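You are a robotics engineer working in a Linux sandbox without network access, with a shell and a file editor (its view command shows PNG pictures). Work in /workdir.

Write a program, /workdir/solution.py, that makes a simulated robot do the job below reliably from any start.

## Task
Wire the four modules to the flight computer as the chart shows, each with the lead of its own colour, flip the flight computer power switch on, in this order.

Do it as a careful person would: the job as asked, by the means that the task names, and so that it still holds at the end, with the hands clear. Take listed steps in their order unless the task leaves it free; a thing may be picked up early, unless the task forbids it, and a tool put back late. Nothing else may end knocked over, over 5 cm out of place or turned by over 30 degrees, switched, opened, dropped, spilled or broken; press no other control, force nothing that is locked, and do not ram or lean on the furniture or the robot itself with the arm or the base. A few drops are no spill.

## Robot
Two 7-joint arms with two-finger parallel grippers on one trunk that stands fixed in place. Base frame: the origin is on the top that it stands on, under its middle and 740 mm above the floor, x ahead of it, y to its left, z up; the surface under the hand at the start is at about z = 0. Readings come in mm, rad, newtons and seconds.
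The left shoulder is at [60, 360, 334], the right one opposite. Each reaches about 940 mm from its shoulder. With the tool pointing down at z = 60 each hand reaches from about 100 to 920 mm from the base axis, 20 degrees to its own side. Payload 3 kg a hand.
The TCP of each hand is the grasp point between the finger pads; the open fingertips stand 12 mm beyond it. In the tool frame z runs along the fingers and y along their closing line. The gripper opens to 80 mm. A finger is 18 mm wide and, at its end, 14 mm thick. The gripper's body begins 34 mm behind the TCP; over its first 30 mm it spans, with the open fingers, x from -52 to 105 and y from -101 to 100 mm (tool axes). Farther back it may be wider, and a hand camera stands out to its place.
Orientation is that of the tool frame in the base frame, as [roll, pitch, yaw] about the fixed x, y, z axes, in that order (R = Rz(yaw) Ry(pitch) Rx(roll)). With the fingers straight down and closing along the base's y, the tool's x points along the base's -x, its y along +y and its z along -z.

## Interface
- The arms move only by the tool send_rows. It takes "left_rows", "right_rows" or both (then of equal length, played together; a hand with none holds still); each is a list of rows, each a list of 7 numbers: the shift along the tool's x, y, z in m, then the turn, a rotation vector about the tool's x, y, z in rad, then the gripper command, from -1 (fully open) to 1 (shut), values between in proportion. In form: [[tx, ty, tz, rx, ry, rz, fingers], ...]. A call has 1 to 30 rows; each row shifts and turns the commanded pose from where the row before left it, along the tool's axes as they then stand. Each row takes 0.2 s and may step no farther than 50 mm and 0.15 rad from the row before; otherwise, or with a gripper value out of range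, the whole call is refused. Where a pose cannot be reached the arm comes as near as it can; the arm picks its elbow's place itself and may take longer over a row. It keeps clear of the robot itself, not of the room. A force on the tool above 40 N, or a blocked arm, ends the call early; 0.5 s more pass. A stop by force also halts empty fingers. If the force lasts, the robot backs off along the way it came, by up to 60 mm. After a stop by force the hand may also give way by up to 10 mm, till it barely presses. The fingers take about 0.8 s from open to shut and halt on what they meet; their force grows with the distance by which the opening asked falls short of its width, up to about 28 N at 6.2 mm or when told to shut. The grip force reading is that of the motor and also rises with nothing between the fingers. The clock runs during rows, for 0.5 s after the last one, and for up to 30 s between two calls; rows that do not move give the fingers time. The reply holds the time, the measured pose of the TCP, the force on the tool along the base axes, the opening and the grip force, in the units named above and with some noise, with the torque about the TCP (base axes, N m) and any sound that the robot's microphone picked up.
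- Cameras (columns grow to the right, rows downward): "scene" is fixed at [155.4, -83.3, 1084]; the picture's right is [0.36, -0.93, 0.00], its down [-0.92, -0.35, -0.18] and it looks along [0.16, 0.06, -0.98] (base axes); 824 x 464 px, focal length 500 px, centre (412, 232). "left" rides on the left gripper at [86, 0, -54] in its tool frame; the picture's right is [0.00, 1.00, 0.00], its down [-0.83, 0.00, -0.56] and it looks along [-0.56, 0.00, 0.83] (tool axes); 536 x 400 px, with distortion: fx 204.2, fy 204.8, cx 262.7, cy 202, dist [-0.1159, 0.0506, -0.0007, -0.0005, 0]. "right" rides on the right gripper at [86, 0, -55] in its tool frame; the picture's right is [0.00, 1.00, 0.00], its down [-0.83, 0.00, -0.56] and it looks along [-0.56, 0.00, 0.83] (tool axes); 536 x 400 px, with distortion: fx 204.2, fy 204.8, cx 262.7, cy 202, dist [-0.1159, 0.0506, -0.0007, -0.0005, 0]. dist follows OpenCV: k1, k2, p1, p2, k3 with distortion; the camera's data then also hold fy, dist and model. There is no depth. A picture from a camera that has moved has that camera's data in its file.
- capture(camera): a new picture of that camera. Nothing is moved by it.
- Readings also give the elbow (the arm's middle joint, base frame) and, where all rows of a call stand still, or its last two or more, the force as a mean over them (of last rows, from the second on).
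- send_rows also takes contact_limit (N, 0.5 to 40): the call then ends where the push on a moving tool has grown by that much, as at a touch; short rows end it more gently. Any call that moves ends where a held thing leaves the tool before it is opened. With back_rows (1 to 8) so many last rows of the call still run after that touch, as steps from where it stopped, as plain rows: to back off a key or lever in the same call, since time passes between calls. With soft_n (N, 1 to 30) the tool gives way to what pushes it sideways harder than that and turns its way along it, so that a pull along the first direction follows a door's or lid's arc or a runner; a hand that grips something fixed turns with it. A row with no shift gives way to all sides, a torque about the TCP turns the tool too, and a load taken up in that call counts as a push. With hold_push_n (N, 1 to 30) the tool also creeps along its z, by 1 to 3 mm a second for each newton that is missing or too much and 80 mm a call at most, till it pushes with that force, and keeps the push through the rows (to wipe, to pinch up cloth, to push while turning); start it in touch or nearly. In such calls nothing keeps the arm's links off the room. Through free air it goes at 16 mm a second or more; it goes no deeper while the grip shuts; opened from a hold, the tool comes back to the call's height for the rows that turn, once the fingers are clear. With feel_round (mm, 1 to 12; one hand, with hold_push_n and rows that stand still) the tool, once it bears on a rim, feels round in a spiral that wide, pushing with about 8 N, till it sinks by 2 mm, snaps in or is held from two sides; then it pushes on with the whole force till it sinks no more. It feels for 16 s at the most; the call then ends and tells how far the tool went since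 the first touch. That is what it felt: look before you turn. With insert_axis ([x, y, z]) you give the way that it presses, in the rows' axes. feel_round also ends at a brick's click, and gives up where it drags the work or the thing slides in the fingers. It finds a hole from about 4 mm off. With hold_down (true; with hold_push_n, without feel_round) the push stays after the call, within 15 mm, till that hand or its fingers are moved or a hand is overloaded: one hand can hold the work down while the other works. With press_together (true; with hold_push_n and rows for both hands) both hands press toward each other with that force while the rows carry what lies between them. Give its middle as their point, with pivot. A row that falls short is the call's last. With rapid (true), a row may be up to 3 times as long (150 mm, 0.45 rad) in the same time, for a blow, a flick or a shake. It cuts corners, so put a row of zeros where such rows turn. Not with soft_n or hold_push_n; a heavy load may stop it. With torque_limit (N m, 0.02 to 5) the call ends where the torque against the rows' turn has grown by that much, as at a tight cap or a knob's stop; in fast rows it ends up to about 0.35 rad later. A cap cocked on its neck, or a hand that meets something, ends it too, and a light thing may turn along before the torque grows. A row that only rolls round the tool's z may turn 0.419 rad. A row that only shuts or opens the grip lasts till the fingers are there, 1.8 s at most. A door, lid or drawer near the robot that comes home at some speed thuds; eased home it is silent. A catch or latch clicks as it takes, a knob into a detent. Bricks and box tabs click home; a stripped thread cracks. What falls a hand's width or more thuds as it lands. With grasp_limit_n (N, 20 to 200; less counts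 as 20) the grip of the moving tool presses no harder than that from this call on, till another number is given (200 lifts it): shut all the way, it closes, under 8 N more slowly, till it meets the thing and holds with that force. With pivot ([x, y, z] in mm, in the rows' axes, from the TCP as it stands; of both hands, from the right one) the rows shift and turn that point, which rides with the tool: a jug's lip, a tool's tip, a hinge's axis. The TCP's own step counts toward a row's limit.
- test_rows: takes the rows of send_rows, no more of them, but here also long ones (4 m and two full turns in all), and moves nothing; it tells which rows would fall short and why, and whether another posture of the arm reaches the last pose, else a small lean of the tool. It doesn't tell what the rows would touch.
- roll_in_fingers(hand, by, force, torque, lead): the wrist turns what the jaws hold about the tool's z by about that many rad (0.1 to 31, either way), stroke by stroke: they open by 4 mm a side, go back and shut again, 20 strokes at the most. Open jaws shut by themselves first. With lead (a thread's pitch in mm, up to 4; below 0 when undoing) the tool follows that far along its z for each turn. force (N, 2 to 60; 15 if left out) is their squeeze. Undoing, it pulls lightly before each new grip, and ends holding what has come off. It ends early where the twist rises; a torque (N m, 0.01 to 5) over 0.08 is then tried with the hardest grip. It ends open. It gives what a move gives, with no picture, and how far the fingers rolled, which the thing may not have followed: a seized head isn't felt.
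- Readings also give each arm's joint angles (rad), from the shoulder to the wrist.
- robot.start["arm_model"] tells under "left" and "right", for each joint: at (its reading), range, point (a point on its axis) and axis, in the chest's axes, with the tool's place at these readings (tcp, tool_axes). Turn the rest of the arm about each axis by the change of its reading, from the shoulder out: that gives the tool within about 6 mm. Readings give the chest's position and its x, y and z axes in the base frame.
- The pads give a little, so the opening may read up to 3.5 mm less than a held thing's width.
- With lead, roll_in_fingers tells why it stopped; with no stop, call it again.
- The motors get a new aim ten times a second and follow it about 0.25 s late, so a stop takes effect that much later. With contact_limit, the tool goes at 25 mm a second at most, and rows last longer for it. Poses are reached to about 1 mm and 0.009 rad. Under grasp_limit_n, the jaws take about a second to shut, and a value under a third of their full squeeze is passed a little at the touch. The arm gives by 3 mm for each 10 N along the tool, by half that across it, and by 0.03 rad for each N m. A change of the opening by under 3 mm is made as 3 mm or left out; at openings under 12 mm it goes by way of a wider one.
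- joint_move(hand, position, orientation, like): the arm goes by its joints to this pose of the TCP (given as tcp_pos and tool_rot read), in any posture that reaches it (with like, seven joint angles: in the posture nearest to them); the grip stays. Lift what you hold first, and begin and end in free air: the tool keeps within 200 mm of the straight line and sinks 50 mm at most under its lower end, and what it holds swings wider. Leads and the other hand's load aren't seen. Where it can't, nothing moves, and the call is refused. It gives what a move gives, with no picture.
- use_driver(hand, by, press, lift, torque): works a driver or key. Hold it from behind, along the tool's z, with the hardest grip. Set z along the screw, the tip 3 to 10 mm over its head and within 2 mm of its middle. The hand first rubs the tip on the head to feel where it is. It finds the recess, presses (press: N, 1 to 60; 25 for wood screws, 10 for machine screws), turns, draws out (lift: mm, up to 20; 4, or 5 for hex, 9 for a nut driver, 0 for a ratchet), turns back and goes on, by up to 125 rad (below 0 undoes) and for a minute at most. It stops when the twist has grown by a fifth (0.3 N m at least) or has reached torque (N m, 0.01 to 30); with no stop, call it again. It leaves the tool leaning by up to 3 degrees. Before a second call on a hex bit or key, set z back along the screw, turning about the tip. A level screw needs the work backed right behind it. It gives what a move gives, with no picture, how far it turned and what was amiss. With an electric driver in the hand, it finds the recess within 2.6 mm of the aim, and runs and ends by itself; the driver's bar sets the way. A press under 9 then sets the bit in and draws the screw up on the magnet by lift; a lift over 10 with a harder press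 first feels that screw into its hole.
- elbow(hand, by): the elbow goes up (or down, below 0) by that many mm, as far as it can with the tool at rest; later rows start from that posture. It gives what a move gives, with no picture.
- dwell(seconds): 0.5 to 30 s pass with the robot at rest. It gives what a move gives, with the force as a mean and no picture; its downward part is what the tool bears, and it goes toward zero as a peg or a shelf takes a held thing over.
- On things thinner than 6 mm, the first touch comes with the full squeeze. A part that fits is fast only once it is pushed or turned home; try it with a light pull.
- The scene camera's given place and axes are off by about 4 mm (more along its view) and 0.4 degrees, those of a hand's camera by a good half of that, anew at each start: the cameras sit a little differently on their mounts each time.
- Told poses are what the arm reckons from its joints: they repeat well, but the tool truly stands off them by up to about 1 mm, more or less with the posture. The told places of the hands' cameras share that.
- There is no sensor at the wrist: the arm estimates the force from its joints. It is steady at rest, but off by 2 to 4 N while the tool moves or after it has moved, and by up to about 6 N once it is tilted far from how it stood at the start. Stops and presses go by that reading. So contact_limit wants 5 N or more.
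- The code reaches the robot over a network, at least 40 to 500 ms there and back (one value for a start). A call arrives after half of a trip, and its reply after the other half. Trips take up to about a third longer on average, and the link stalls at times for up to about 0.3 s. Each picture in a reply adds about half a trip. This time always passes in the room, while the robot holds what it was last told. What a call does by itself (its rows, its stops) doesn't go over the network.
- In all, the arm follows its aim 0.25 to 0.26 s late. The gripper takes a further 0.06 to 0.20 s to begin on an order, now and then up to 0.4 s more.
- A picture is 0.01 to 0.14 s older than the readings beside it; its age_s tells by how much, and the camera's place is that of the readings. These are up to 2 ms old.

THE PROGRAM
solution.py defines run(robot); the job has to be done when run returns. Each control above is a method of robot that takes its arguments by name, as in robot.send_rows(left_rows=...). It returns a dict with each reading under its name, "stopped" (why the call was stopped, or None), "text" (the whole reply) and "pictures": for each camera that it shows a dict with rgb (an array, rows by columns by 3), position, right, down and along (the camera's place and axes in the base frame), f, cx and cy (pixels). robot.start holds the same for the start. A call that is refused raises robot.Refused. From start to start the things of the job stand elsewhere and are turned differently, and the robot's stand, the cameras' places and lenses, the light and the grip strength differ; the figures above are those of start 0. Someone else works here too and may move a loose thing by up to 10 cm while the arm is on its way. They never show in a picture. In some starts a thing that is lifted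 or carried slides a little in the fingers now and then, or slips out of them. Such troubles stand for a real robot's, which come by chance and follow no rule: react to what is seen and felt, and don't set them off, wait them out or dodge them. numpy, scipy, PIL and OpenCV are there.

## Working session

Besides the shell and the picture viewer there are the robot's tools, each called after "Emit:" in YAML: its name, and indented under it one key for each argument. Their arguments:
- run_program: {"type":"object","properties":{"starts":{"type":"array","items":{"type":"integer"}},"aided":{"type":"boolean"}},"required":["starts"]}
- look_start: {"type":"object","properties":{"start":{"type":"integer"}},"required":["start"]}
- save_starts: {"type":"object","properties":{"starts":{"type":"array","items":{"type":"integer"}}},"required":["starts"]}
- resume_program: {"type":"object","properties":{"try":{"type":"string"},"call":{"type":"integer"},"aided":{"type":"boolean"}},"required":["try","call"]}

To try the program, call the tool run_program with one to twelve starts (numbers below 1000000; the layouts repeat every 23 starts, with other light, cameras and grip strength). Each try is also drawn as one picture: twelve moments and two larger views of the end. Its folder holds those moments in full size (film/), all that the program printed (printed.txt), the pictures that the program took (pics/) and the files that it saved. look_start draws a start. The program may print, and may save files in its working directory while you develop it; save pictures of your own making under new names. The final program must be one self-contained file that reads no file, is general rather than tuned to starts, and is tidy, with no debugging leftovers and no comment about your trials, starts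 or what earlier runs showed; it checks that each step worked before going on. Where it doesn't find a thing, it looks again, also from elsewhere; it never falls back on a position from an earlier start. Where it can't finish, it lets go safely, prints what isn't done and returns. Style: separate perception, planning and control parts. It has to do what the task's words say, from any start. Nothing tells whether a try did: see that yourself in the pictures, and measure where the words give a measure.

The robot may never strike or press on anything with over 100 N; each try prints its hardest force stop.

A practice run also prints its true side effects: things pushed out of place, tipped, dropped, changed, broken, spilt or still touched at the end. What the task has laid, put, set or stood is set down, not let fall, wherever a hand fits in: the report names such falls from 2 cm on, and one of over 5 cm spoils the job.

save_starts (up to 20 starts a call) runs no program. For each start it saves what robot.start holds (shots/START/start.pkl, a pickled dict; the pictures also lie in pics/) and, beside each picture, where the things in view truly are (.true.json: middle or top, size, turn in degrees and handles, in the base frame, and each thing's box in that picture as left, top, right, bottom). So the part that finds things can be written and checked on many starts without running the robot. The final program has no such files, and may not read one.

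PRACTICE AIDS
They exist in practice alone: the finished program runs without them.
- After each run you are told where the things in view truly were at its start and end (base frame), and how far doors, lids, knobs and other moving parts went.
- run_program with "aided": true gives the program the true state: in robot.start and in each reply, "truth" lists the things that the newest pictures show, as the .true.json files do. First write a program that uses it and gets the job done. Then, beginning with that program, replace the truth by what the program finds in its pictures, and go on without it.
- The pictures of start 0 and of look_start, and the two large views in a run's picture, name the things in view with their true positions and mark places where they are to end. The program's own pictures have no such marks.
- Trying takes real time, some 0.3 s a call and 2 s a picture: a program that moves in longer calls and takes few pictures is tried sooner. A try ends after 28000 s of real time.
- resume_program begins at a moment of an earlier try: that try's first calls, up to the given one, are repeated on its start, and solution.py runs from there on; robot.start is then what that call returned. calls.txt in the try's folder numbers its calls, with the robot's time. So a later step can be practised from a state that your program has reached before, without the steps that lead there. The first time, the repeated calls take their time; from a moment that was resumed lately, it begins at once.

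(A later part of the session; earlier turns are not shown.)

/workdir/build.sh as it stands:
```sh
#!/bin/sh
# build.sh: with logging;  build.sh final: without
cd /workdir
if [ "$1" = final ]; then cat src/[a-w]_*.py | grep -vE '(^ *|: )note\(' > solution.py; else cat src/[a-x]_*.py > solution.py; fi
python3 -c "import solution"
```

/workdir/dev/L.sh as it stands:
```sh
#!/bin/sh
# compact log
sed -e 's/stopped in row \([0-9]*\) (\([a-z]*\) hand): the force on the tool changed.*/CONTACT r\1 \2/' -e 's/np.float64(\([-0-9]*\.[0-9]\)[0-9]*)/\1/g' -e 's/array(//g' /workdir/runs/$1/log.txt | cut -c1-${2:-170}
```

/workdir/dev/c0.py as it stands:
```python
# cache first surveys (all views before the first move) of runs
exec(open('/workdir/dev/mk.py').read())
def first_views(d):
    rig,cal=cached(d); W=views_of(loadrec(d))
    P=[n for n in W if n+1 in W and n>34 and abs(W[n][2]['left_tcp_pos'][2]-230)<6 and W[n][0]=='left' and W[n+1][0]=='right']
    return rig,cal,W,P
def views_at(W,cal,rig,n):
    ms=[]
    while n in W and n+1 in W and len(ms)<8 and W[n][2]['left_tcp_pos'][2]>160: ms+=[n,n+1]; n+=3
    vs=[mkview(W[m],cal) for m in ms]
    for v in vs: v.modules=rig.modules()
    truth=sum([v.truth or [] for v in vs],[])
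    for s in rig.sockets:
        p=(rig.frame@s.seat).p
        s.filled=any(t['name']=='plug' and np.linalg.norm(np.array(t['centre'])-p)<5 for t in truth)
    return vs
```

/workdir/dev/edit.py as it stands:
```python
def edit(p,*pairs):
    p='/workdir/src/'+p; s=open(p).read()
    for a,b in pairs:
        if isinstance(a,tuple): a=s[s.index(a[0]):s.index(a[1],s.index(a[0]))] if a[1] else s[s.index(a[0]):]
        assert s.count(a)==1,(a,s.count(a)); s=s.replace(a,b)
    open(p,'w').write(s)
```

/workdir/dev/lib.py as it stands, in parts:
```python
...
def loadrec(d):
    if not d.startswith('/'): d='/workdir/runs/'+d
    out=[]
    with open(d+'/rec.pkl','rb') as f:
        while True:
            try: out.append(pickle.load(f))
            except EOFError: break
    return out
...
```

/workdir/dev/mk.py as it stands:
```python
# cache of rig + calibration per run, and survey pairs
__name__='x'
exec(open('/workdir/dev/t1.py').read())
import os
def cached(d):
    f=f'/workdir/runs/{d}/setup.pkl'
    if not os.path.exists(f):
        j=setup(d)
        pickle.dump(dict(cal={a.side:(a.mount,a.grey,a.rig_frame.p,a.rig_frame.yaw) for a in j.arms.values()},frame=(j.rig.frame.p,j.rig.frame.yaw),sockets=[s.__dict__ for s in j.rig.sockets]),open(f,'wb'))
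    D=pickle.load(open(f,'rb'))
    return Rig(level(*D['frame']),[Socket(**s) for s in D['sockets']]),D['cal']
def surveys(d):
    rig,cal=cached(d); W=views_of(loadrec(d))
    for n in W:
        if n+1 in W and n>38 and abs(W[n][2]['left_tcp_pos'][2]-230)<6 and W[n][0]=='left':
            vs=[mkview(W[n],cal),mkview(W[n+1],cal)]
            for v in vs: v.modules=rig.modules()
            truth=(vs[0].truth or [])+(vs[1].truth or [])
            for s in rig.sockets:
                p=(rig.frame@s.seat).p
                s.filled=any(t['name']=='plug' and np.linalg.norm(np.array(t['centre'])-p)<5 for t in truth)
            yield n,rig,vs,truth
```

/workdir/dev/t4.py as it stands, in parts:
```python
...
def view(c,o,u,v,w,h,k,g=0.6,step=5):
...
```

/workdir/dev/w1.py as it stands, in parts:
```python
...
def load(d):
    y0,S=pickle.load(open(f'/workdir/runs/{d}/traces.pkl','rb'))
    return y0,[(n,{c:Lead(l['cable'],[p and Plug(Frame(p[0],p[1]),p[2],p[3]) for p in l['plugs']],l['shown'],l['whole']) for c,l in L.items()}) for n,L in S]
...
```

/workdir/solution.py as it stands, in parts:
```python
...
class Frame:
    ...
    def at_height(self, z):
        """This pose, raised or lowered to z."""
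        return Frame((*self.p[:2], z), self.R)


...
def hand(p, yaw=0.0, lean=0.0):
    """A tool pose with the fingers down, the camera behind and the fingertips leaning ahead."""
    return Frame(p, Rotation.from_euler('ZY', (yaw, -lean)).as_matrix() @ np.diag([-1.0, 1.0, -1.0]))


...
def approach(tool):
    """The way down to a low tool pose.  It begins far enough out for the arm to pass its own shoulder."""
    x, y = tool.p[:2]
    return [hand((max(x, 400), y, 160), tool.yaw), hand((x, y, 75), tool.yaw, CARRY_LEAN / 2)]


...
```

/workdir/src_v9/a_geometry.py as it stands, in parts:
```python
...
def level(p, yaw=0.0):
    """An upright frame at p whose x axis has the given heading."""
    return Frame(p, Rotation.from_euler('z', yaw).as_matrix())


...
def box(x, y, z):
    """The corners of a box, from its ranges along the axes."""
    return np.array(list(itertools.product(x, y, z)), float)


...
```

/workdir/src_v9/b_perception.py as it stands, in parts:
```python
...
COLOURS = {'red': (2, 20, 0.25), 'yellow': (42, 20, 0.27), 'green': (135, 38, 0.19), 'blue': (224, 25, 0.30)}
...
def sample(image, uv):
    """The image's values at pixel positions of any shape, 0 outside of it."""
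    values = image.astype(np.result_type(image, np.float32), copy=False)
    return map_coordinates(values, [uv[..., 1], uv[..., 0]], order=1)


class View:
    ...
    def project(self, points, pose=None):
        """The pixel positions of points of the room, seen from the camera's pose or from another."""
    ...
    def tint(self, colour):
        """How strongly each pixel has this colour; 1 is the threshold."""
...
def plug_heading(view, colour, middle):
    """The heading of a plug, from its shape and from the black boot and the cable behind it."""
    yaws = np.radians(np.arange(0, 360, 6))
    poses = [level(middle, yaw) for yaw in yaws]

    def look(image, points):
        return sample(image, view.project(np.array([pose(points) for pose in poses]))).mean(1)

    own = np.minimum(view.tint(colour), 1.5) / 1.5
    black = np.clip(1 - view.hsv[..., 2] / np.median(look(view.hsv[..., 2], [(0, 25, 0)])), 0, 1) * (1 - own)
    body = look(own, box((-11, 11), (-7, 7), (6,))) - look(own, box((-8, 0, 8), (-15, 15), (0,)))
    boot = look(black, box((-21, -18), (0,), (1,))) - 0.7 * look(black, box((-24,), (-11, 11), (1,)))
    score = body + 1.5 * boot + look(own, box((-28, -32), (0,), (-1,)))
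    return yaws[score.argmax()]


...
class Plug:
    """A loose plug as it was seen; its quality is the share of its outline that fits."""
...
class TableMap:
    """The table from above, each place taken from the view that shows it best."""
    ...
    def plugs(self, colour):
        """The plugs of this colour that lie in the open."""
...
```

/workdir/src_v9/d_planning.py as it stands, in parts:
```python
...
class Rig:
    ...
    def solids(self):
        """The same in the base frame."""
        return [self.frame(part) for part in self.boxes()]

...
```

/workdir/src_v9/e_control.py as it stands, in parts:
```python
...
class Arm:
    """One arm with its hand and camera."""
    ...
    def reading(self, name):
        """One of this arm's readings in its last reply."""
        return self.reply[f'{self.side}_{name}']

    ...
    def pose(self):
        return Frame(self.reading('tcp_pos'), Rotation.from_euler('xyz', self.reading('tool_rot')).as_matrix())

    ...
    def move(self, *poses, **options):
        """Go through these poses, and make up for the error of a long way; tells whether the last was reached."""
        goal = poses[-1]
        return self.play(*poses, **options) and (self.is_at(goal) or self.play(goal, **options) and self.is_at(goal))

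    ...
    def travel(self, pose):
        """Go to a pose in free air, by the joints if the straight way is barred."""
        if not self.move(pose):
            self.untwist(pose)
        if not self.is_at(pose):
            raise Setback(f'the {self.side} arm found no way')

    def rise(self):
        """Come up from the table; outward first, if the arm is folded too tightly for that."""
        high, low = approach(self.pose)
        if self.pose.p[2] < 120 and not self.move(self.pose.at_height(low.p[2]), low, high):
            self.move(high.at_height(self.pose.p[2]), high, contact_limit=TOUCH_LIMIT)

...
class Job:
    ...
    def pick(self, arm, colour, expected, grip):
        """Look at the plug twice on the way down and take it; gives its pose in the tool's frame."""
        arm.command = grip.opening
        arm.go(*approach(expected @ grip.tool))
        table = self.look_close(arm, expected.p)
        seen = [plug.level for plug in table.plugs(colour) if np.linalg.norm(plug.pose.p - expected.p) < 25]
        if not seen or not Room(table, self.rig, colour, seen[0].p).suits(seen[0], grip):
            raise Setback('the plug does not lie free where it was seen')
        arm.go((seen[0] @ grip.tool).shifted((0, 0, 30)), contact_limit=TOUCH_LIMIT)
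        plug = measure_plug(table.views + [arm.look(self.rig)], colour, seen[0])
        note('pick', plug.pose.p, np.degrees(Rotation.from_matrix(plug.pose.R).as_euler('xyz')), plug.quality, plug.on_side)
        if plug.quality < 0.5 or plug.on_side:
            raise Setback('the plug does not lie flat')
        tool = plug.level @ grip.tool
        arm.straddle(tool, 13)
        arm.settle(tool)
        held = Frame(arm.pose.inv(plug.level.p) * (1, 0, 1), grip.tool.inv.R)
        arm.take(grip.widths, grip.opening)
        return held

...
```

View /workdir/v/a.png

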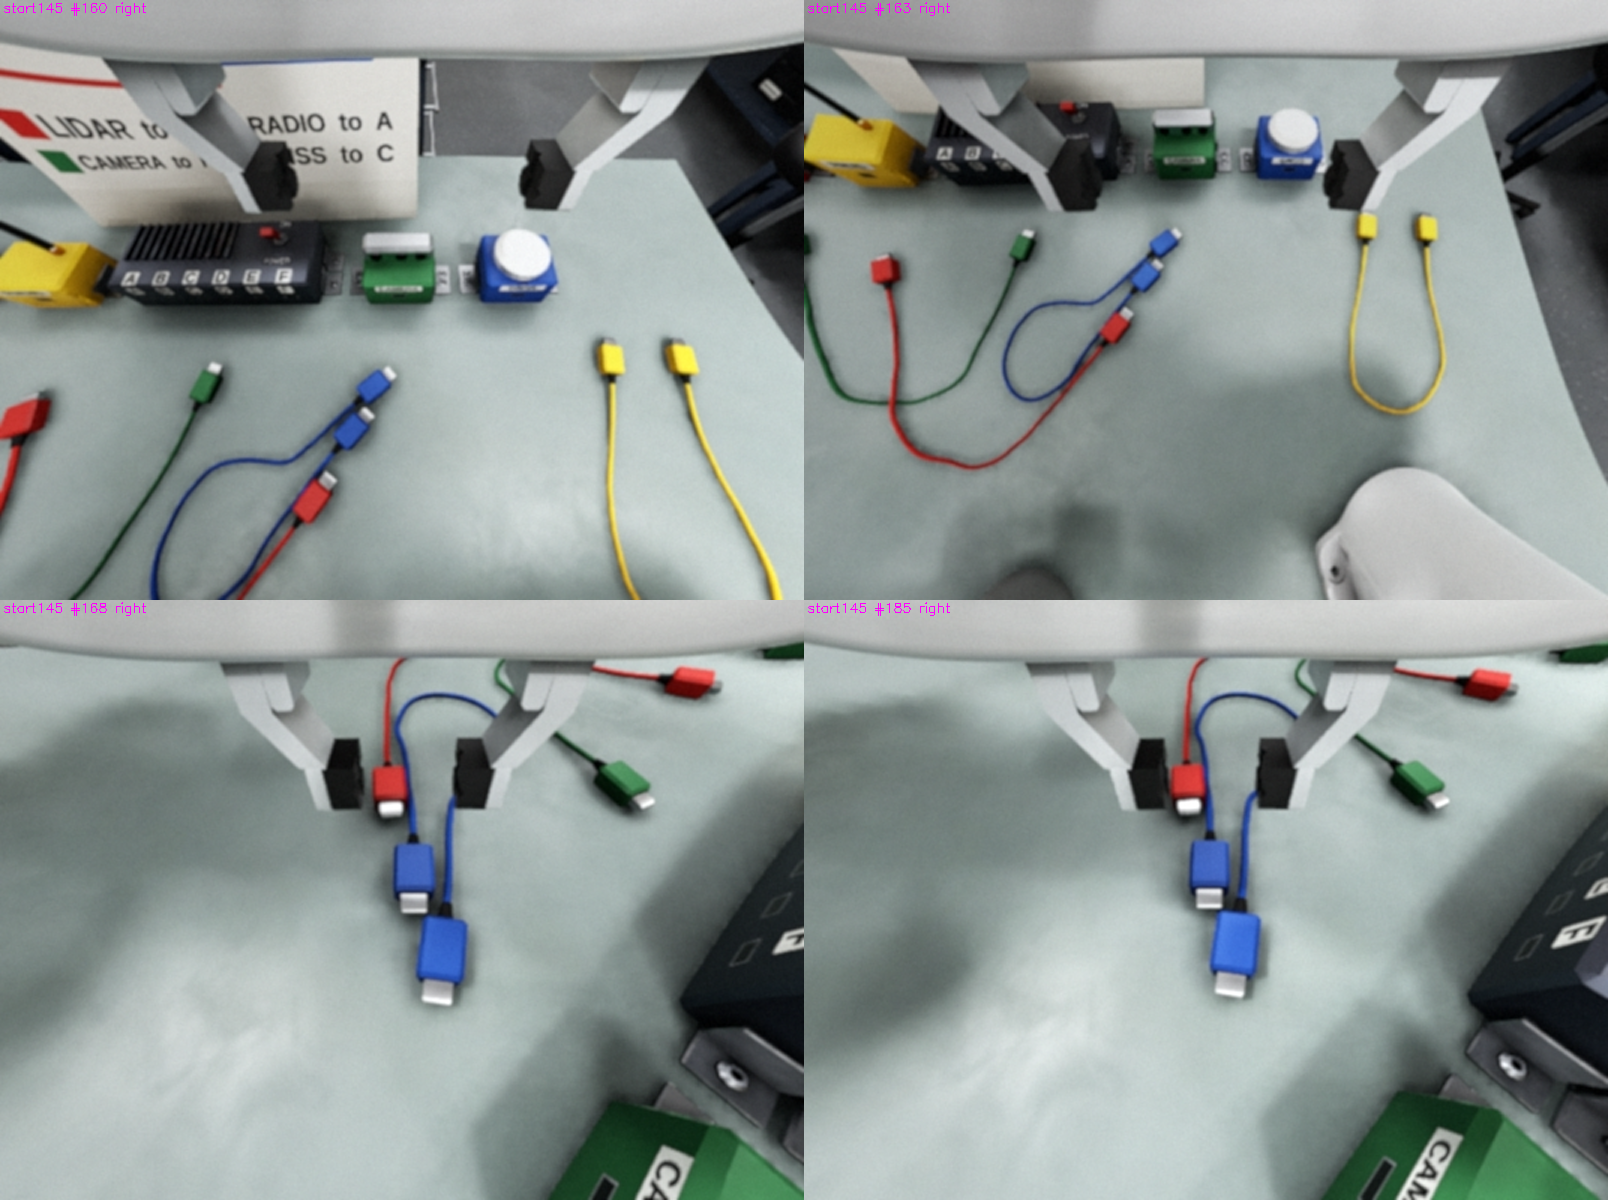

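```bash
cd /workdir && ls -t dev | head -50; cat dev/lib.py; cat dev/t2.py
```

```text
replay.py
sim2.py
t2.py
sim.py
skew.pkl
s2.py
s1.py
c2.py
w0.py
w3.py
w2.py
w1.py
S.sh
r4.py
r1.py
moves2.pkl
q3.py
q2.py
q1.py
r0.py
k3.py
k2.py
k1.py
r3.py
r2.py
moves.pkl
c1.py
c0.py
exp_push.py
t9.py
held.pkl
h0.py
u9.py
u8.py
u7.py
u6.py
u5.py
m.py
edit.py
t11.py
mk.py
t10.py
t7.py
t8.py
t6.py
t5.py
t1.py
tr.py
L.sh
u4.py
import sys,pickle,glob,numpy as np,cv2
from PIL import Image
np.set_printoptions(precision=2,suppress=True,linewidth=170)
VERB=[False]
def note(*a):
    if VERB[0]: print('   ',*a)
for f in sorted(glob.glob('/workdir/src/[a-w]_*.py')): exec(compile(open(f).read(),f,'exec'))
def save(im,f='/workdir/v/a.png'): Image.fromarray(np.clip(im,0,255).astype(np.uint8)).save(f)
def mapimg(T,leads={},s=1):
    im=np.where(T.source[...,None]>=0,200+10*(T.source[...,None]%4),90)*np.ones(3)
    C={'red':(230,0,0),'yellow':(220,170,0),'green':(0,150,0),'blue':(0,60,230)}
    for c,m in T.masks.items(): im[m]=C[c]
    im=np.ascontiguousarray(im.astype(np.uint8))
    for c,l in leads.items():
        if l is None: continue
        cv2.polylines(im,[T.cells(l.cable).round().astype(np.int32)],False,(0,0,0),1)
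        for p in l.plugs:
            if p:
                cv2.polylines(im,[T.cells(p.pose(np.array([[-14,-10,0],[-14,10,0],[14,10,0],[26,0,0],[14,-10,0]]))).round().astype(np.int32)],True,(255,0,255) if p.on_side else (0,0,0),1)
    return im[::-1,::-1]
def grid(ims,cols):
    h=max(i.shape[0] for i in ims);w=max(i.shape[1] for i in ims)
    W=np.zeros((h*((len(ims)+cols-1)//cols),w*cols,3),np.uint8)
    for k,i in enumerate(ims): W[k//cols*h:k//cols*h+i.shape[0],k%cols*w:k%cols*w+i.shape[1]]=i
    return W
def loadrec(d):
    if not d.startswith('/'): d='/workdir/runs/'+d
    out=[]
    with open(d+'/rec.pkl','rb') as f:
        while True:
            try: out.append(pickle.load(f))
            except EOFError: break
    return out
def unpack(r):
    r=dict(r)
    if r.get('pictures'): r['pictures']={c:{**p,'rgb':cv2.imdecode(p['rgb'],1)} for c,p in r['pictures'].items()}
    return r
def views_of(rec):
    """call number -> (side, View, truth)"""
    last=rec[0][2]; out={}
    for n,(name,kw,r) in enumerate(rec):
        if 'left_tcp_pos' in r: last=r
        if name=='capture' and kw['camera']!='scene':
            s=kw['camera']; out[n]=(s,r,last)
    return out
def mkview(item,cal=None):
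    s,r,last=item
    v=View(unpack(r)['pictures'][s],Frame(last[s+'_tcp_pos'],Rotation.from_euler('xyz',last[s+'_tool_rot']).as_matrix()),last[s+'_grip_width'])
    v.side=s; v.truth=r.get('truth')
    return v.adjust(*cal[s][:2]) if cal else v
class Stop(BaseException): pass
class Replay:
    class Refused(Exception): pass
    def __init__(s,d,upto=10**9): s.rec=loadrec(d); s.n=0; s.start=s.rec[0][2]; s.upto=upto
    def __getattr__(s,name):
        def call(**kw):
            s.n+=1
            if s.n>=len(s.rec) or s.n>s.upto or s.rec[s.n][0]!=name: raise Stop((s.n,name))
            if 'refused' in s.rec[s.n][2]: raise s.Refused()
            return unpack(s.rec[s.n][2])
        return call
def lab(im,t):
    im=np.ascontiguousarray(np.clip(im,0,255).astype(np.uint8)); cv2.putText(im,str(t),(3,12),0,0.45,(255,0,255)); return im
exec(open('/workdir/dev/c2.py').read())
def show(m):
    return f"{m.colour[0]} {m.cost:.0f}{'LR'[m.sign<0]} {m.start.p[:2].round().astype(int).tolist()}/{np.degrees(m.start.yaw):.0f} "+((f"{m.socket.name if m.socket else m.spot.p[:2].round().tolist()} {m.grip.back:.0f}/{m.grip.lean}") if isinstance(m,Carry) else f"{type(m).__name__} {m.end.p[:2].round().tolist()}")
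ims=[]
for it in sys.argv[1:]:
    d,ns=it.split(':'); rig,cal,W,P=first_views(d)
    for k in map(int,ns.split(',')):
        n=P[k] if k<30 else max(p for p in P if p<=k)
        vs=views_at(W,cal,rig,n); T=TableMap(vs,rig.solids(),(30,565),(-650,650))
        L={c:T.lead(c,rig.seats(c)) for c in rig.unwired()}; L={c:l for c,l in L.items() if l}
        Wd=[l for l in (T.lead(c,rig.seats(c)) for c in COLOURS if c not in rig.unwired()) if l]; t=time.time(); ms=plan_moves(T,rig,L,Wd,[]); lay=plan_order(rig,L,Wd); L=lay.leads
        print(d,n,'%.1fs'%(time.time()-t),len(ms),{c[0]:round(float(lay.mess(c,l,l.knots[None])[0])) for c,l in L.items()},' | '.join(show(m) for m in ms[:4]))
        im=draw(T,L,rig); seen=set()
        for j,m in enumerate(ms):
            key=(m.colour,int(np.linalg.norm(L[m.colour].line[0]-m.start.p[:2])<np.linalg.norm(L[m.colour].line[-1]-m.start.p[:2])))
            if key in seen or len(seen)>3: continue
            seen.add(key); e=m.end.p if isinstance(m,Drag) else m.tools[-1].p
            cv2.arrowedLine(im,tuple(T.cells(m.start.p).astype(int).tolist()),tuple(T.cells(e).astype(int).tolist()),(255,0,255) if j==0 else (90,90,90),2 if j==0 else 1,tipLength=0.08)
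        ims.append(lab(crop(im,T,rig,560),f'{d[4:]} #{n}'))
save(grid(ims,2))
```

```bash
cd /workdir && cat dev/c2.py; cat dev/c1.py | head -50; python3 - <<'E'
exec(open('/workdir/dev/lib.py').read())
rec=loadrec('028_start145'); print(rec[163][2]['truth'])
E
```

```text
exec(open('/workdir/dev/c0.py').read())
COL={'red':(230,0,0),'yellow':(220,170,0),'green':(0,150,0),'blue':(0,60,230)}
def draw(T,L,rig):
    im=np.where(T.source[...,None]>=0,225,120)*np.ones(3)
    for c,m in T.masks.items(): im[m]=0.5*np.array(COL[c])+110
    im=np.ascontiguousarray(im.astype(np.uint8))
    for c,l in L.items():
        if l is None: continue
        cv2.polylines(im,[T.cells(l.line).round().astype(np.int32)],False,tuple(0.6*np.array(COL[c])),1)
        for p in l.plugs:
            if p: cv2.polylines(im,[T.cells(p.pose(np.array([[-14,-10,0],[-14,10,0],[14,10,0],[26,0,0],[14,-10,0]]))).round().astype(np.int32)],True,(255,0,255) if p.on_side else (0,0,0),1)
        for o,m in L.items():
            if o!=c and m:
                for q in l.cable[l.lies_under(m)]: cv2.circle(im,tuple(T.cells(q).round().astype(int).tolist()),5,COL[o],1)
    return im
def crop(im,T,rig,half=470):
    j=int((rig.frame.p[1]+650)/1.5); return im[20:330,max(j-int(half/1.5),0):j+int(half/1.5)][::-1,::-1]
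if len(sys.argv)>1 and 'c2' in sys.argv[0]:
    ims=[]
    for it in sys.argv[1:]:
        d,ns=it.split(':'); rig,cal,W,P=first_views(d)
        for k in map(int,ns.split(',')):
            n=P[k] if k<30 else max(p for p in P if p<=k)
            vs=views_at(W,cal,rig,n); T=TableMap(vs,rig.solids(),(30,565),(-650,650)); t=time.time()
            L={c:T.lead(c,rig.seats(c)) for c in COLOURS}
            ims.append(lab(crop(draw(T,L,rig),T,rig),f'{d[4:]} #{n} %.1fs '%(time.time()-t)+' '.join(f"{c[0]}{len(l.cable)*5}{'' if l.whole else '!'}" if l else c[0]+'-' for c,l in L.items())))
    save(grid(ims,3))
exec(open('/workdir/dev/c0.py').read())
ims=[]
for it in sys.argv[1:]:
    d,ns=it.split(':'); rig,cal,W,P=first_views(d)
    for k in map(int,ns.split(',')):
        vs=views_at(W,cal,rig,P[k]); T=TableMap(vs,rig.solids(),(30,565),(-650,650))
        L={c:T.lead(c,rig.seats(c)) for c in COLOURS}
        for a,b in itertools.combinations(COLOURS,2):
            if not(L[a] and L[b]): continue
            A,B=even_curve(L[a].cable,1.5),even_curve(L[b].cable,1.5); g=cdist(A,B).min(1)<4
            from scipy.ndimage import label
            lb,m=label(g)
            for j in range(1,m+1):
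                idx=np.flatnonzero(lb==j); p=A[idx].mean(0)
                def dip(c,C):
                    t=sample(cv2.dilate(T.tints[c],np.ones((3,3),np.uint8)),T.cells(C)); near=cdist(C,A[idx]).min(1)<6
                    t0=sample(T.tints[c],T.cells(C))
                    return t[near].min()/np.median(t), t0[near].min()/np.median(t0)
                src=T.source[tuple(T.cells(p)[::-1].round().astype(int))]; v=vs[src]
                im=v.patch(v.image*190,np.r_[p,4],LEVEL_AXES,(40,40),4)
                im=lab(im,f'{d[9:]} {a[0]}{dip(a,A)[0]:.2f} {b[0]}{dip(b,B)[0]:.2f}'); cv2.putText(im,f'{dip(a,A)[1]:.2f} {dip(b,B)[1]:.2f}',(3,155),0,0.45,(255,0,255)); ims.append(im)
save(grid(ims[:50],10))
[{'name': 'data lead', 'centre': [201.0, 90.0, 4.0], 'corners': [[182.0, 158.0, 6.0], [142.0, 46.0, 2.0], [256.0, -56.0, 7.0], [320.0, 201.0, 7.0]], 'top_z': 7.0}, {'name': 'plug', 'centre': [340.0, 208.0, 7.0], 'size': [20.0, 14.0, 47.0], 'yaw': -70.0, 'tilt': 90, 'foot_top_z': [0.0, 14.0]}, {'name': 'plug', 'centre': [273.0, -68.0, 7.0], 'size': [20.0, 14.0, 47.0], 'yaw': -126.0, 'tilt': 90, 'foot_top_z': [0.0, 14.0]}, {'name': 'data lead', 'centre': [266.0, -371.0, 3.0], 'corners': [[205.0, -323.0, 2.0], [198.0, -396.0, 2.0], [366.0, -422.0, 7.0], [368.0, -347.0, 7.0]], 'top_z': 7.0}, {'name': 'plug', 'centre': [389.0, -351.0, 7.0], 'size': [20.0, 14.0, 47.0], 'yaw': -101.0, 'tilt': 90, 'foot_top_z': [0.0, 14.0]}, {'name': 'plug', 'centre': [388.0, -425.0, 7.0], 'size': [20.0, 14.0, 47.0], 'yaw': -99.0, 'tilt': 90, 'foot_top_z': [0.0, 14.0]}, {'name': 'data lead', 'centre': [258.0, 174.0, 3.0], 'corners': [[215.0, 226.0, 2.0], [215.0, 105.0, 2.0], [345.0, 55.0, 7.0], [352.0, 302.0, 7.0]], 'top_z': 7.0}, {'name': 'plug', 'centre': [372.0, 311.0, 7.0], 'size': [20.0, 14.0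, 47.0], 'yaw': -67.0, 'tilt': 90, 'foot_top_z': [0.0, 14.0]}, {'name': 'plug', 'centre': [366.0, 49.0, 7.0], 'size': [20.0, 14.0, 47.0], 'yaw': -106.0, 'tilt': 90, 'foot_top_z': [0.0, 14.0]}, {'name': 'data lead', 'centre': [272.0, -15.0, 3.0], 'corners': [[232.0, 53.0, 2.0], [199.0, 17.0, 2.0], [354.0, -100.0, 7.0], [354.0, -100.0, 7.0]], 'top_z': 7.0}, {'name': 'plug', 'centre': [368.0, -116.0, 7.0], 'size': [20.0, 14.0, 47.0], 'yaw': -140.0, 'tilt': 90, 'foot_top_z': [0.0, 14.0]}, {'name': 'plug', 'centre': [329.0, -98.0, 7.0], 'size': [20.0, 14.0, 47.0], 'yaw': -131.0, 'tilt': 90, 'foot_top_z': [0.0, 14.0]}, {'name': 'flight computer power switch', 'centre': [497.0, -20.0, 72.0], 'handles': [[495.0, -20.0, 76.0]], 'moves': 'turns', 'axis': [0.0, 1.0, 0.0], 'pivot': [505.0, -20.0, 55.0], 'now': -0.0, 'shut_open': [0.0, 50.0]}, {'name': 'wiring chart', 'centre': [624.0, 50.0, 171.0], 'size': [420.0, 102.0, 341.0], 'yaw': -90.0, 'tilt': 0, 'foot_top_z': [0.0, 341.0]}]
```

```bash
cd /workdir && cat dev/c0.py; ls runs | tail -40 | tr '\n' ' '
```

```text
# cache first surveys (all views before the first move) of runs
exec(open('/workdir/dev/mk.py').read())
def first_views(d):
    rig,cal=cached(d); W=views_of(loadrec(d))
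    P=[n for n in W if n+1 in W and n>34 and abs(W[n][2]['left_tcp_pos'][2]-230)<6 and W[n][0]=='left' and W[n+1][0]=='right']
    return rig,cal,W,P
def views_at(W,cal,rig,n):
    ms=[]
    while n in W and n+1 in W and len(ms)<8 and W[n][2]['left_tcp_pos'][2]>160: ms+=[n,n+1]; n+=3
    vs=[mkview(W[m],cal) for m in ms]
    for v in vs: v.modules=rig.modules()
    truth=sum([v.truth or [] for v in vs],[])
    for s in rig.sockets:
        p=(rig.frame@s.seat).p
        s.filled=any(t['name']=='plug' and np.linalg.norm(np.array(t['centre'])-p)<5 for t in truth)
    return vs
025_start60 025_start76 025_start80 025_start83 026_start106 026_start122 026_start61 026_start62 026_start63 026_start65 026_start67 026_start69 026_start71 026_start72 026_start74 026_start99 027_start116 027_start119 027_start121 027_start123 027_start124 027_start125 027_start126 027_start127 027_start128 027_start133 027_start135 027_start137 028_start138 028_start139 028_start140 028_start142 028_start144 028_start145 028_start148 028_start149 028_start151 028_start158 028_start168 028_start191 
```

```bash
cd /workdir && cat > dev/hd.py <<'E'
exec(open('/workdir/dev/c0.py').read())
import multiprocessing as mp, os
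yaws=np.radians(np.arange(0,360,6))
def one(d):
    out=[]
    try: rig,cal,W,P=first_views(d)
    except Exception as e: print(d,e); return out
    def hook(view,colour,middle):
        poses=[level(middle,y) for y in yaws]
        def look(image,points): return sample(image,view.project(np.array([p(points) for p in poses]))).mean(1)
        own=np.minimum(view.tint(colour),1.5)/1.5
        g=np.median(look(view.hsv[...,2],[(0,25,0)]))
        black=np.clip(1-view.hsv[...,2]/g,0,1)*(1-own)
        F=[look(own,box((-11,11),(-7,7),(6,)))-look(own,box((-8,0,8),(-15,15),(0,))),
           look(black,box((-21,-18),(0,),(1,))), look(black,box((-24,),(-11,11),(1,))),
           look(own,box((-28,-32),(0,),(-1,))), look(own,box((-30,),(-8,8),(-1,))),
           look(black,box((-19,),(-6,6),(1,))), look(black,box((19,22),(-4,4),(1,))), look(own,box((-26,-28),(0,),(-1,)))]
        T=[t for t in truth if t['name']=='plug' and np.linalg.norm(np.array(t['centre'][:2])-middle[:2])<10 and t['centre'][2]<13]
        if T: out.append((d,n,colour,middle,np.array(F),np.radians(T[0]['yaw']+90)))
        return yaws[(F[0]+1.5*(F[1]-0.7*F[2])+F[3]).argmax()]
    globals()['plug_heading']=hook
    globals()['measure_plug']=lambda v,c,g: Plug(g,1.0)
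    for n in P:
        vs=views_at(W,cal,rig,n); truth=sum([v.truth or [] for v in vs],[])
        if len(vs)<4: continue
        T=TableMap(vs,rig.solids(),(30,565),(-650,650))
        for c in COLOURS: T.plugs(c)
    return out
ds=sorted(os.path.basename(p) for p in glob.glob('/workdir/runs/02[5-8]_*'))
with mp.Pool(2) as p: R=sum(p.map(one,ds,1),[])
pickle.dump(R,open('/workdir/dev/hd.pkl','wb')); print(len(R))
E
time python3 dev/hd.py 2>&1 | tail
```

```text
    put(task)
    ~~~^^^^^^
    self._send_bytes(_ForkingPickler.dumps(obj))
                     ~~~~~~~~~~~~~~~~~~~~~^^^^^
    cls(buf, protocol).dump(obj)
    ~~~~~~~~~~~~~~~~~~~~~~~^^^^^
_pickle.PicklingError: Can't pickle <function one at 0x7f7a30e93740>: import of module 'x' failed
real	0m0.360s
user	0m0.498s
sys	0m0.068s
```

```bash
cd /workdir && python3 - <<'E'
s=open('dev/hd.py').read()
s=s[:s.index("with mp.Pool")]+"""k=int(sys.argv[1]); R=sum(map(one,ds[k::2]),[])
pickle.dump(R,open(f'/workdir/dev/hd{k}.pkl','wb')); print(len(R))
"""
open('dev/hd.py','w').write(s)
E
export OMP_NUM_THREADS=1; time (python3 dev/hd.py 0 2>&1 | tail -5 & python3 dev/hd.py 1 2>&1 | tail -5; wait)
```

```text
2359
2699
real	6m16.708s
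user	10m48.352s
sys	0m13.084s
```

```bash
cd /workdir && cat > dev/hd2.py <<'E'
import pickle,numpy as np
np.set_printoptions(precision=2,suppress=True,linewidth=170)
R=pickle.load(open('dev/hd0.pkl','rb'))+pickle.load(open('dev/hd1.pkl','rb'))
yaws=np.radians(np.arange(0,360,6)); F=np.array([r[4] for r in R]); Y=np.array([r[5] for r in R])
err=np.abs((yaws[None]-Y[:,None]+np.pi)%(2*np.pi)-np.pi)
def ev(w,show=False):
    S=np.einsum('k,nky->ny',np.array(w,float),F); e=err[np.arange(len(R)),S.argmax(1)]
    m=np.where(err<0.5,S,-9).max(1)-np.where(err>=0.5,S,-9).max(1)
    print(w,'wrong',(e>0.5).sum(),'rev',(e>2.5).sum(),'>0.25',(e>0.25).sum(),'margin pct',np.percentile(m,[0.1,0.3,1,3,50])/np.median(m))
    if show:
        for k in np.flatnonzero(e>0.5): print('  ',R[k][:3],R[k][3].round(),np.degrees(e[k]).round(),m[k].round(2))
ev([1,1.5,-1.05,1,0,0,0,0],True)
for w in ([1,1.5,-1.05,1,-1,0,0,0],[1,1.5,-1.05,1,-0.5,0,0,0],[1,2,-1.4,1,-1,0,0,0],[1,2,-1.4,0.5,0,0,0,0],[1,2,0,1,-1,-1,0,0],[1,2,-0.7,1,-1,0,-0.7,0],[1,2,-1,1,-1,0,-1,0],[1.5,2,-1,1,-1,0,-1,0],[1,2,0,1,-1,0,-1,0],[1,3,-2,1,-1,0,0,0]): ev(w)
E
python3 dev/hd2.py
```

```text
[1, 1.5, -1.05, 1, 0, 0, 0, 0] wrong 13 rev 5 >0.25 15 margin pct [-0.11  0.05  0.3   0.43  1.  ]
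   ('027_start126', 220, 'blue') [ 335. -499.    7.] 33.0 -0.25
   ('027_start126', 257, 'blue') [ 335. -498.    7.] 33.0 -0.18
   ('027_start126', 293, 'blue') [ 335. -499.    7.] 123.0 -0.23
   ('025_start76', 240, 'green') [341.  44.   7.] 158.0 -0.18
   ('026_start99', 165, 'red') [298.  71.   7.] 83.0 -0.43
   ('026_start99', 192, 'red') [298.  71.   7.] 77.0 -0.03
   ('026_start99', 214, 'red') [299.  71.   7.] 76.0 -0.19
   ('026_start99', 237, 'red') [298.  71.   7.] 81.0 -0.03
   ('026_start99', 912, 'green') [334.  -1.   7.] 33.0 -0.29
   ('028_start145', 159, 'blue') [332. -96.   7.] 163.0 -0.01
   ('028_start145', 176, 'blue') [332. -96.   7.] 163.0 -0.15
   ('028_start145', 225, 'blue') [332. -96.   7.] 163.0 -0.09
   ('028_start145', 294, 'blue') [331. -96.   7.] 163.0 -0.01
[1, 1.5, -1.05, 1, -1, 0, 0, 0] wrong 9 rev 1 >0.25 11 margin pct [-0.11  0.22  0.32  0.42  1.  ]
[1, 1.5, -1.05, 1, -0.5, 0, 0, 0] wrong 9 rev 1 >0.25 11 margin pct [-0.11  0.17  0.31  0.42  1.  ]
[1, 2, -1.4, 1, -1, 0, 0, 0] wrong 7 rev 1 >0.25 11 margin pct [-0.09  0.12  0.22  0.32  1.  ]
[1, 2, -1.4, 0.5, 0, 0, 0, 0] wrong 53 rev 35 >0.25 87 margin pct [-0.24 -0.12 -0.    0.13  1.  ]
[1, 2, 0, 1, -1, -1, 0, 0] wrong 10 rev 3 >0.25 15 margin pct [-0.1   0.07  0.32  0.49  1.  ]
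[1, 2, -0.7, 1, -1, 0, -0.7, 0] wrong 7 rev 1 >0.25 11 margin pct [-0.04  0.13  0.23  0.33  1.  ]
[1, 2, -1, 1, -1, 0, -1, 0] wrong 6 rev 0 >0.25 11 margin pct [-0.04  0.09  0.18  0.28  1.  ]
[1.5, 2, -1, 1, -1, 0, -1, 0] wrong 8 rev 0 >0.25 12 margin pct [-0.09  0.09  0.18  0.28  1.  ]
[1, 2, 0, 1, -1, 0, -1, 0] wrong 12 rev 3 >0.25 16 margin pct [-0.04  0.07  0.21  0.34  1.  ]
[1, 3, -2, 1, -1, 0, 0, 0] wrong 34 rev 16 >0.25 50 margin pct [-0.19 -0.08  0.06  0.16  1.  ]
```

```bash
cd /workdir && python3 - <<'E'
exec(open('/workdir/dev/edit.py').read())
edit('b_perception.py',("""    score = body + 1.5 * boot + look(own, box((-28, -32), (0,), (-1,)))
    return yaws[score.argmax()]
""","""    cable = look(own, box((-28, -32), (0,), (-1,))) - look(own, box((-30,), (-8, 8), (-1,)))
    return yaws[(body + 1.5 * boot + cable).argmax()]
"""))
edit('e_control.py',('''        """Come up from the table; outward first, if the arm is folded too tightly for that."""
        high, low = approach(self.pose)
        if self.pose.p[2] < 120 and not self.move(self.pose.at_height(low.p[2]), low, high):
''','''        """Come up from the table; if the arm is too cramped for that, outward first and with the wrist turned back."""
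        high, low = approach(self.pose)
        if self.pose.p[2] < 120 and not self.move(self.pose.at_height(low.p[2]), low, high):
            high = hand(high.p, self.pose.yaw + 0.3 * self.reading('joint angles')[-1])
'''),
("""        seen = [plug.level for plug in table.plugs(colour) if np.linalg.norm(plug.pose.p - expected.p) < 25]
""","""        seen = [plug.level for plug in table.plugs(colour)
                if np.linalg.norm(plug.pose.p - expected.p) < 25 and abs((expected.inv @ plug.pose).yaw) < 0.8]
"""))
E
./build.sh && cp solution.py /tmp/sol_log.py && cat >> solution.py <<'E'

def run(robot):
    arm = Arm(robot, 'right'); arm.command = 31
    arm.upright = [0.077, -0.037, 0.042, 2.047, 0.003, 1.133, 0.122]
    print(arm.pose.p, arm.pose.yaw, arm.reading('joint angles'))
    arm.rise()
    print(arm.pose.p, arm.pose.yaw, arm.reading('joint angles'), arm.reply['stopped'])
    arm.travel(arm.aside)
    print(arm.pose.p, arm.pose.yaw, arm.reading('joint angles'), arm.reply['stopped'])
E
sed -n 184,188p runs/028_start145/calls.txt | cut -c1-200
```

```text
184 310.1 s send_rows
185 310.1 s capture
186 316.0 s send_rows
187 316.8 s send_rows
188 317.5 s send_rows
```

Emit:
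resume_program:
  try: "028_start145"
  call: 186
  aided: true

```text
start 145: the program ran to its end; ended at 333 s after 4 calls; force stops 0; side effects: none; picture: runs/029_start145/film.png
truly, at the start (base frame, mm): data lead middle [211.0, 156.0, 5.0]; plug middle [337.0, 211.0, 7.0], turned -93.0 degrees; plug middle [331.0, 87.0, 7.0], turned -91.0 degrees; data lead middle [256.0, -223.0, 3.0]; plug middle [386.0, -178.0, 7.0], turned -98.0 degrees; plug middle [369.0, -301.0, 7.0], turned -98.0 degrees; data lead middle [268.0, 203.0, 3.0]; plug middle [372.0, 311.0, 7.0], turned -68.0 degrees; plug middle [387.0, 192.0, 7.0], turned -61.0 degrees; data lead middle [289.0, 69.0, 3.0]; plug middle [427.0, 63.0, 7.0], turned -117.0 degrees; plug middle [366.0, -44.0, 7.0], turned -120.0 degrees; flight computer power switch middle [497.0, -20.0, 72.0], turned to -0.0 degrees (shut 0.0, open 50.0); brushless motor middle [764.0, 312.0, 178.0], turned 70.0 degrees; brushless motor middle [756.0, 232.0, 178.0], turned 110.0 degrees; wiring chart middle [624.0, 50.0, 171.0], turned -90.0 degrees
truly, at the end (base frame, mm): data lead middle [201.0, 90.0, 4.0]; plug middle [340.0, 208.0, 7.0], turned -70.0 degrees; plug middle [273.0, -68.0, 7.0], turned -126.0 degrees; data lead middle [266.0, -371.0, 3.0]; plug middle [389.0, -351.0, 7.0], turned -101.0 degrees; plug middle [388.0, -425.0, 7.0], turned -99.0 degrees; data lead middle [258.0, 174.0, 3.0]; plug middle [372.0, 311.0, 7.0], turned -67.0 degrees; plug middle [366.0, 49.0, 7.0], turned -106.0 degrees; data lead middle [272.0, -15.0, 3.0]; plug middle [368.0, -116.0, 7.0], turned -140.0 degrees; plug middle [329.0, -98.0, 7.0], turned -131.0 degrees; flight computer power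 switch middle [497.0, -20.0, 72.0], turned to -0.0 degrees (shut 0.0, open 50.0)
truly, parts that move: flight computer power switch turns from 0 (shut) to 50 (open) degrees: -0 at the start, -0 to -0 on the way, -0 at the end
[319.5 -89.4  48.4] -0.8635926535897933 [-0.744, 0.965, 1.243, 2.635, -1.522, 0.892, -3.646]
[399.  -90.2 160.4] -1.9655938388963214 [-0.953, 1.019, 1.585, 2.512, -1.213, 1.141, -2.834] None
[ 340.1 -559.7  300.1] 0.0005942462444641877 [-0.033, -0.716, -0.567, 2.723, -0.407, 1.086, -0.283] None
```

```bash
cd /workdir && ./build.sh && for s in 139 142 149 158 168 191; do echo "== $s"; dev/S.sh 028_start$s 40 | awk 'NF{n++} /\|[^p]|\|p[^O]|<| c[0-9]|RAKE|t!/{print} END{print n" moves"}' | cut -c1-220; done; dev/S.sh 028_start149 40 | cut -c1-120
```

```text
== 139
#71 gL -127 [457 383] -28 [390 500] .28 |SB#73 plug does not lie free where it 
#443 gR 0 [387 -79] -1 F boot |pOK <#495 heard: click> |#503 END 1420
17 moves
== 142
#69 gL -380 [418 443] -10 [390 575] .28 c80
#161 rL 4 [395 151] -10 E 0.14 c177 |p[-6.1 -0.3 -0.5] |f[-4 1.2 -2.5] |r[-3.4 0.6 -2.6] |rOK
#243 bL 0 [320 -1] 33 C 0 c257 |p[-5.1 0.1 -1.7] |f[-3.6 -1.1 -1.9] |rOK
#384 gR 122 [317 297] 82 [373 20]  |SB#386 plug does not lie free where it 
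#396 gR 237 [303 228] 78 D [261 159] |pz 12.6
#444 gL 0 [375 21] -1 F boot |pOK <#495 heard: click> |#503 END 1360
17 moves
== 149
#439 g! yL 65 [202 -138] 45 yellow-m 0.28 |SB#441 plug does not lie free where it 
#596 yL 0 [251 -162] -90 A 0 c610 |p[-7.5 -0.2 -0.1] |fOK
#676 gR 0 [372 -79] -1 F boot |pOK <#728 heard: click> |#736 END 2293
23 moves
== 158
#225 rL 8 [260 101] 28 red-m 0.28 <#236 stopped in row 10 (left hand): held thin> |SB#236 left arm was stopped on its way
#301 bL 17 [311 -279] -78 blue-m 0.14 c320 |p[-6 -1.1 -0.8] |fOK
#446 gR 0 [371 -28]  F boot |held [3.6 0.1 0.8] [-0.0 -0.4 0.6] 0.8 6.2 |pOK |#480 straighten yellow-m 8.0 19.2 [0.59 0.91 -0.19] <#508 heard: click> |#516 END 1420
16 moves
== 168
#374 bL 17 [358 -241] -51 blue-m 0 c389 |p[-6.3 -0.8 -0.4] |fOK t! t! t!
#456 gR 0 [263 209] 87 F boot c472 |p[-0.2 0.4 -1.2] |fOK
#542 yR 8 [385 240] 8 yellow-m 0.28 c556 |p[-7.4 0.5 -0.3] |fOK <#592 heard: click> |#600 END 1768
20 moves
== 191
#352 bL 17 [359 -243] -51 blue-m 0 c367 |p[-6.3 -0.5 -0.3] |fOK
#492 yR 8 [380 239] 4 yellow-m 0.28 |pOK |#524 straighten yellow-m 8.0 19.2 [0.57 -0.14 -0.11] <#553 heard: click> |#561 END 1562
18 moves

#46 bR -587 [370 -150] 4 [365 -475] -0.28
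#68 bL -586 [304 -92] 68 [240 -175] 
#95 rR -571 [266 44] 1 [240 125] 
#121 gR -576 [304 126] 34 [190 150] 
#152 g! yL 236 [387 -225] -18 D [267 -228]
#179 g! yR 270 [393 -361] -11 D [311 -543]
#207 g! yL -88 [353 -234] 43 [190 -150] 
#241 g! bL -510 [244 -172] 43 [340 -225] 
#272 g! bR -508 [362 -471] -27 [390 -425] -0.28
#304 g! rL 7 [299 -149] -25 E 0.14 |pOK
#337 g! rR 19 [246 126] 48 red-m 0.28 |pOK
#372 g! bR 9 [389 -425] -1 blue-m 0 |pOK
#407 g! bL 0 [342 -224] -1 C 0 |pOK
#439 g! yL 65 [202 -138] 45 yellow-m 0.28 |SB#441 plug does not lie free where it 
#458 g! yL 230 [175 -166] 52 D [208 -188]
#489 g! yL 227 [208 -184] 33 D [234 -215]
#519 g! yL 115 [272 -199] 11 yellow-m 0.28 |pOK
#548 gR 5 [188 148] 6 [190 75] 
#571 gR 37 [232 229] 4 [315 275] -0.28
#596 yL 0 [251 -162] -90 A 0 c610 |p[-7.5 -0.2 -0.1] |fOK
#625 gR 17 [193 72] -33 green-m 0 |pOK
#651 gR 100 [269 177] 75 [373 -80] 
#676 gR 0 [372 -79] -1 F boot |pOK <#728 heard: click> |#736 END 2293
```

```bash
cd /workdir && rm -rf src_v9 && cp -r src src_v9 && ./build.sh final && grep -n "note\|traceback\|open(\|pickle\|truth" solution.py; awk 'length>120{print FNR}' solution.py; wc -l solution.py; python3 -m pyflakes solution.py 2>&1 | head; md5sum solution.py; sed -n 305,398p solution.py
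```

```text
1862 solution.py
python3.13: No module named pyflakes
26f8a690c9c0db971a3c8bd2acb29b9f  solution.py
    spread = np.r_[3.0, 3.0, 5.0, [0.006] * 3, 50.0, 50.0, 0.6, 0.1]

    # x holds the twist of the camera on its mount, then the shift and the turn of the computer.
    def placed(x):
        return level(frame.p * (1, 1, 0) + x[6:9], frame.yaw + x[9])

    def misses(x):
        pixels = [v.project(placed(x)(point), v.told.nudged(x[:6])) - uv for v, point, uv in seen]
        return np.r_[np.ravel(pixels), 0.2 * x / spread]

    def find_row(view, x):
        return find_label_row(view.adjust(x[:6], grey), placed(x)((TOP_LABEL_X, 0, 0)), (22, 22), [placed(x).yaw])

    along_view = np.outer(np.arange(-15, 16, 2.5), np.eye(10)[2])
    x = max(along_view, key=lambda x: sum(find_row(view, x)[1] for view in views))
    for first in (True, False, False):
        seen = []
        for view in views:
            view.adjust(x[:6], grey)
            guess = find_row(view, x)[0] if first else placed(x)
            for point, axes, size in labels[len(PORT_Y) * first:]:
                place = find_label(view, guess(point), axes @ guess.R.T, size, (4, 4))
                if place is not None:
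                    seen.append((view, point, view.project(place)))
        if len({id(view) for view, _, _ in seen}) < 3:
            return None
        fit = least_squares(misses, x, loss='soft_l1', f_scale=0.3, x_scale=spread)
        x = fit.x
    return (x[:6], placed(x)) if np.median(np.abs(fit.fun[:-10])) < 0.4 else None


def find_modules(view, frame):
    """The place along the front line of each module in view, by the colour and the label of its front."""
    axes = FRONT_AXES @ frame.R.T
    reach, found = 500, {}
    for colour in COLOURS:
        front = view.patch(view.tint(colour) > 1, frame((0, 0, 16)), axes, (2 * reach, 24), 1.0).mean(0)
        filled = np.convolve(front, np.ones(61) / 61, 'same')
        y = reach - np.mean(np.flatnonzero(filled > 0.95 * filled.max())) if filled.max() > 0.6 else 0
        if abs(y) > COMPUTER[:, 1].max():
            place = find_label(view, frame((0, y, MODULE_LABEL_Z)), axes, MODULE_LABEL_SIZE, (25, 7), colour)
            if place is not None:
                found[colour] = frame.inv(place)[1]
    return found


def read_chart(view, frame):
    """The port of each colour, from the lines under the computer's box on the chart; or None."""
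    axes = CHART_AXES @ frame.R.T

    def flat(image):
        return view.patch(image, frame(CHART_MIDDLE), axes, (640, 360), 2.0)

    value = flat(view.hsv[..., 2])
    paper = cv2.dilate(cv2.blur(flat(view.white), (5, 5)), np.ones((121, 121), np.uint8))
    coloured = np.max([flat(view.tint(colour)) for colour in COLOURS], axis=0) > 1.4
    dark = ((value < 0.55 * paper) & ~coloured).astype(np.uint8)
    _, _, stats, _ = cv2.connectedComponentsWithStats(cv2.morphologyEx(dark, cv2.MORPH_OPEN, np.ones((3, 3))))
    for left, top, width, height, area in stats[1:]:
        if not (120 < width < 460 and 1.5 < width / height < 3.5 and area > 0.5 * width * height):
            continue
        band = np.s_[top + height + round(0.03 * width):top + height + round(0.12 * width), left:left + width]
        places = {}
        for colour in COLOURS:
            line = flat(view.tint(colour))[band].sum(0) / (0.09 * width)
            if line.max() > 0.6:
                across = np.median(np.flatnonzero(line > 0.6 * line.max())) / width
                places[colour] = (across - 0.5) / CHART_PITCH + (len(PORTS) - 1) / 2
        ports = {colour: round(p) for colour, p in places.items() if abs(p - round(p)) < 0.35}
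        if len(set(ports.values()) & set(range(len(PORTS)))) == len(COLOURS):
            return ports
    return None


# ------------------------------------------------------------------------------------ plugs

def outline(view, colour, pose, body):
    """The points of a plug's outline that show, and its normals in the picture."""
    corners = view.project(pose(body))
    hull = cv2.convexHull(corners.astype(np.float32), returnPoints=False).ravel()
    points, normals = [], []
    for a, b in zip(hull, np.roll(hull, -1)):
        side = corners[b] - corners[a]
        count = round(np.linalg.norm(body[b] - body[a]) / 2)
        if np.linalg.norm(side) > 2 and count > 1:
            normal = np.array([side[1], -side[0]]) / np.linalg.norm(side)
            points += [body[a] + (body[b] - body[a]) * (k + 0.5) / count for k in range(count)]
            normals += [normal * np.sign(normal @ (corners[a] - corners.mean(0)))] * count
    points, normals = np.reshape(points, (-1, 3)), np.reshape(normals, (-1, 2))
    hidden = view.blocked | view.cover([pose(PLUG_BOOT)] + view.modules.get(colour, []))
    shown = sample(~hidden, view.project(pose(points))) > 0.99
    return points[shown], normals[shown]
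```

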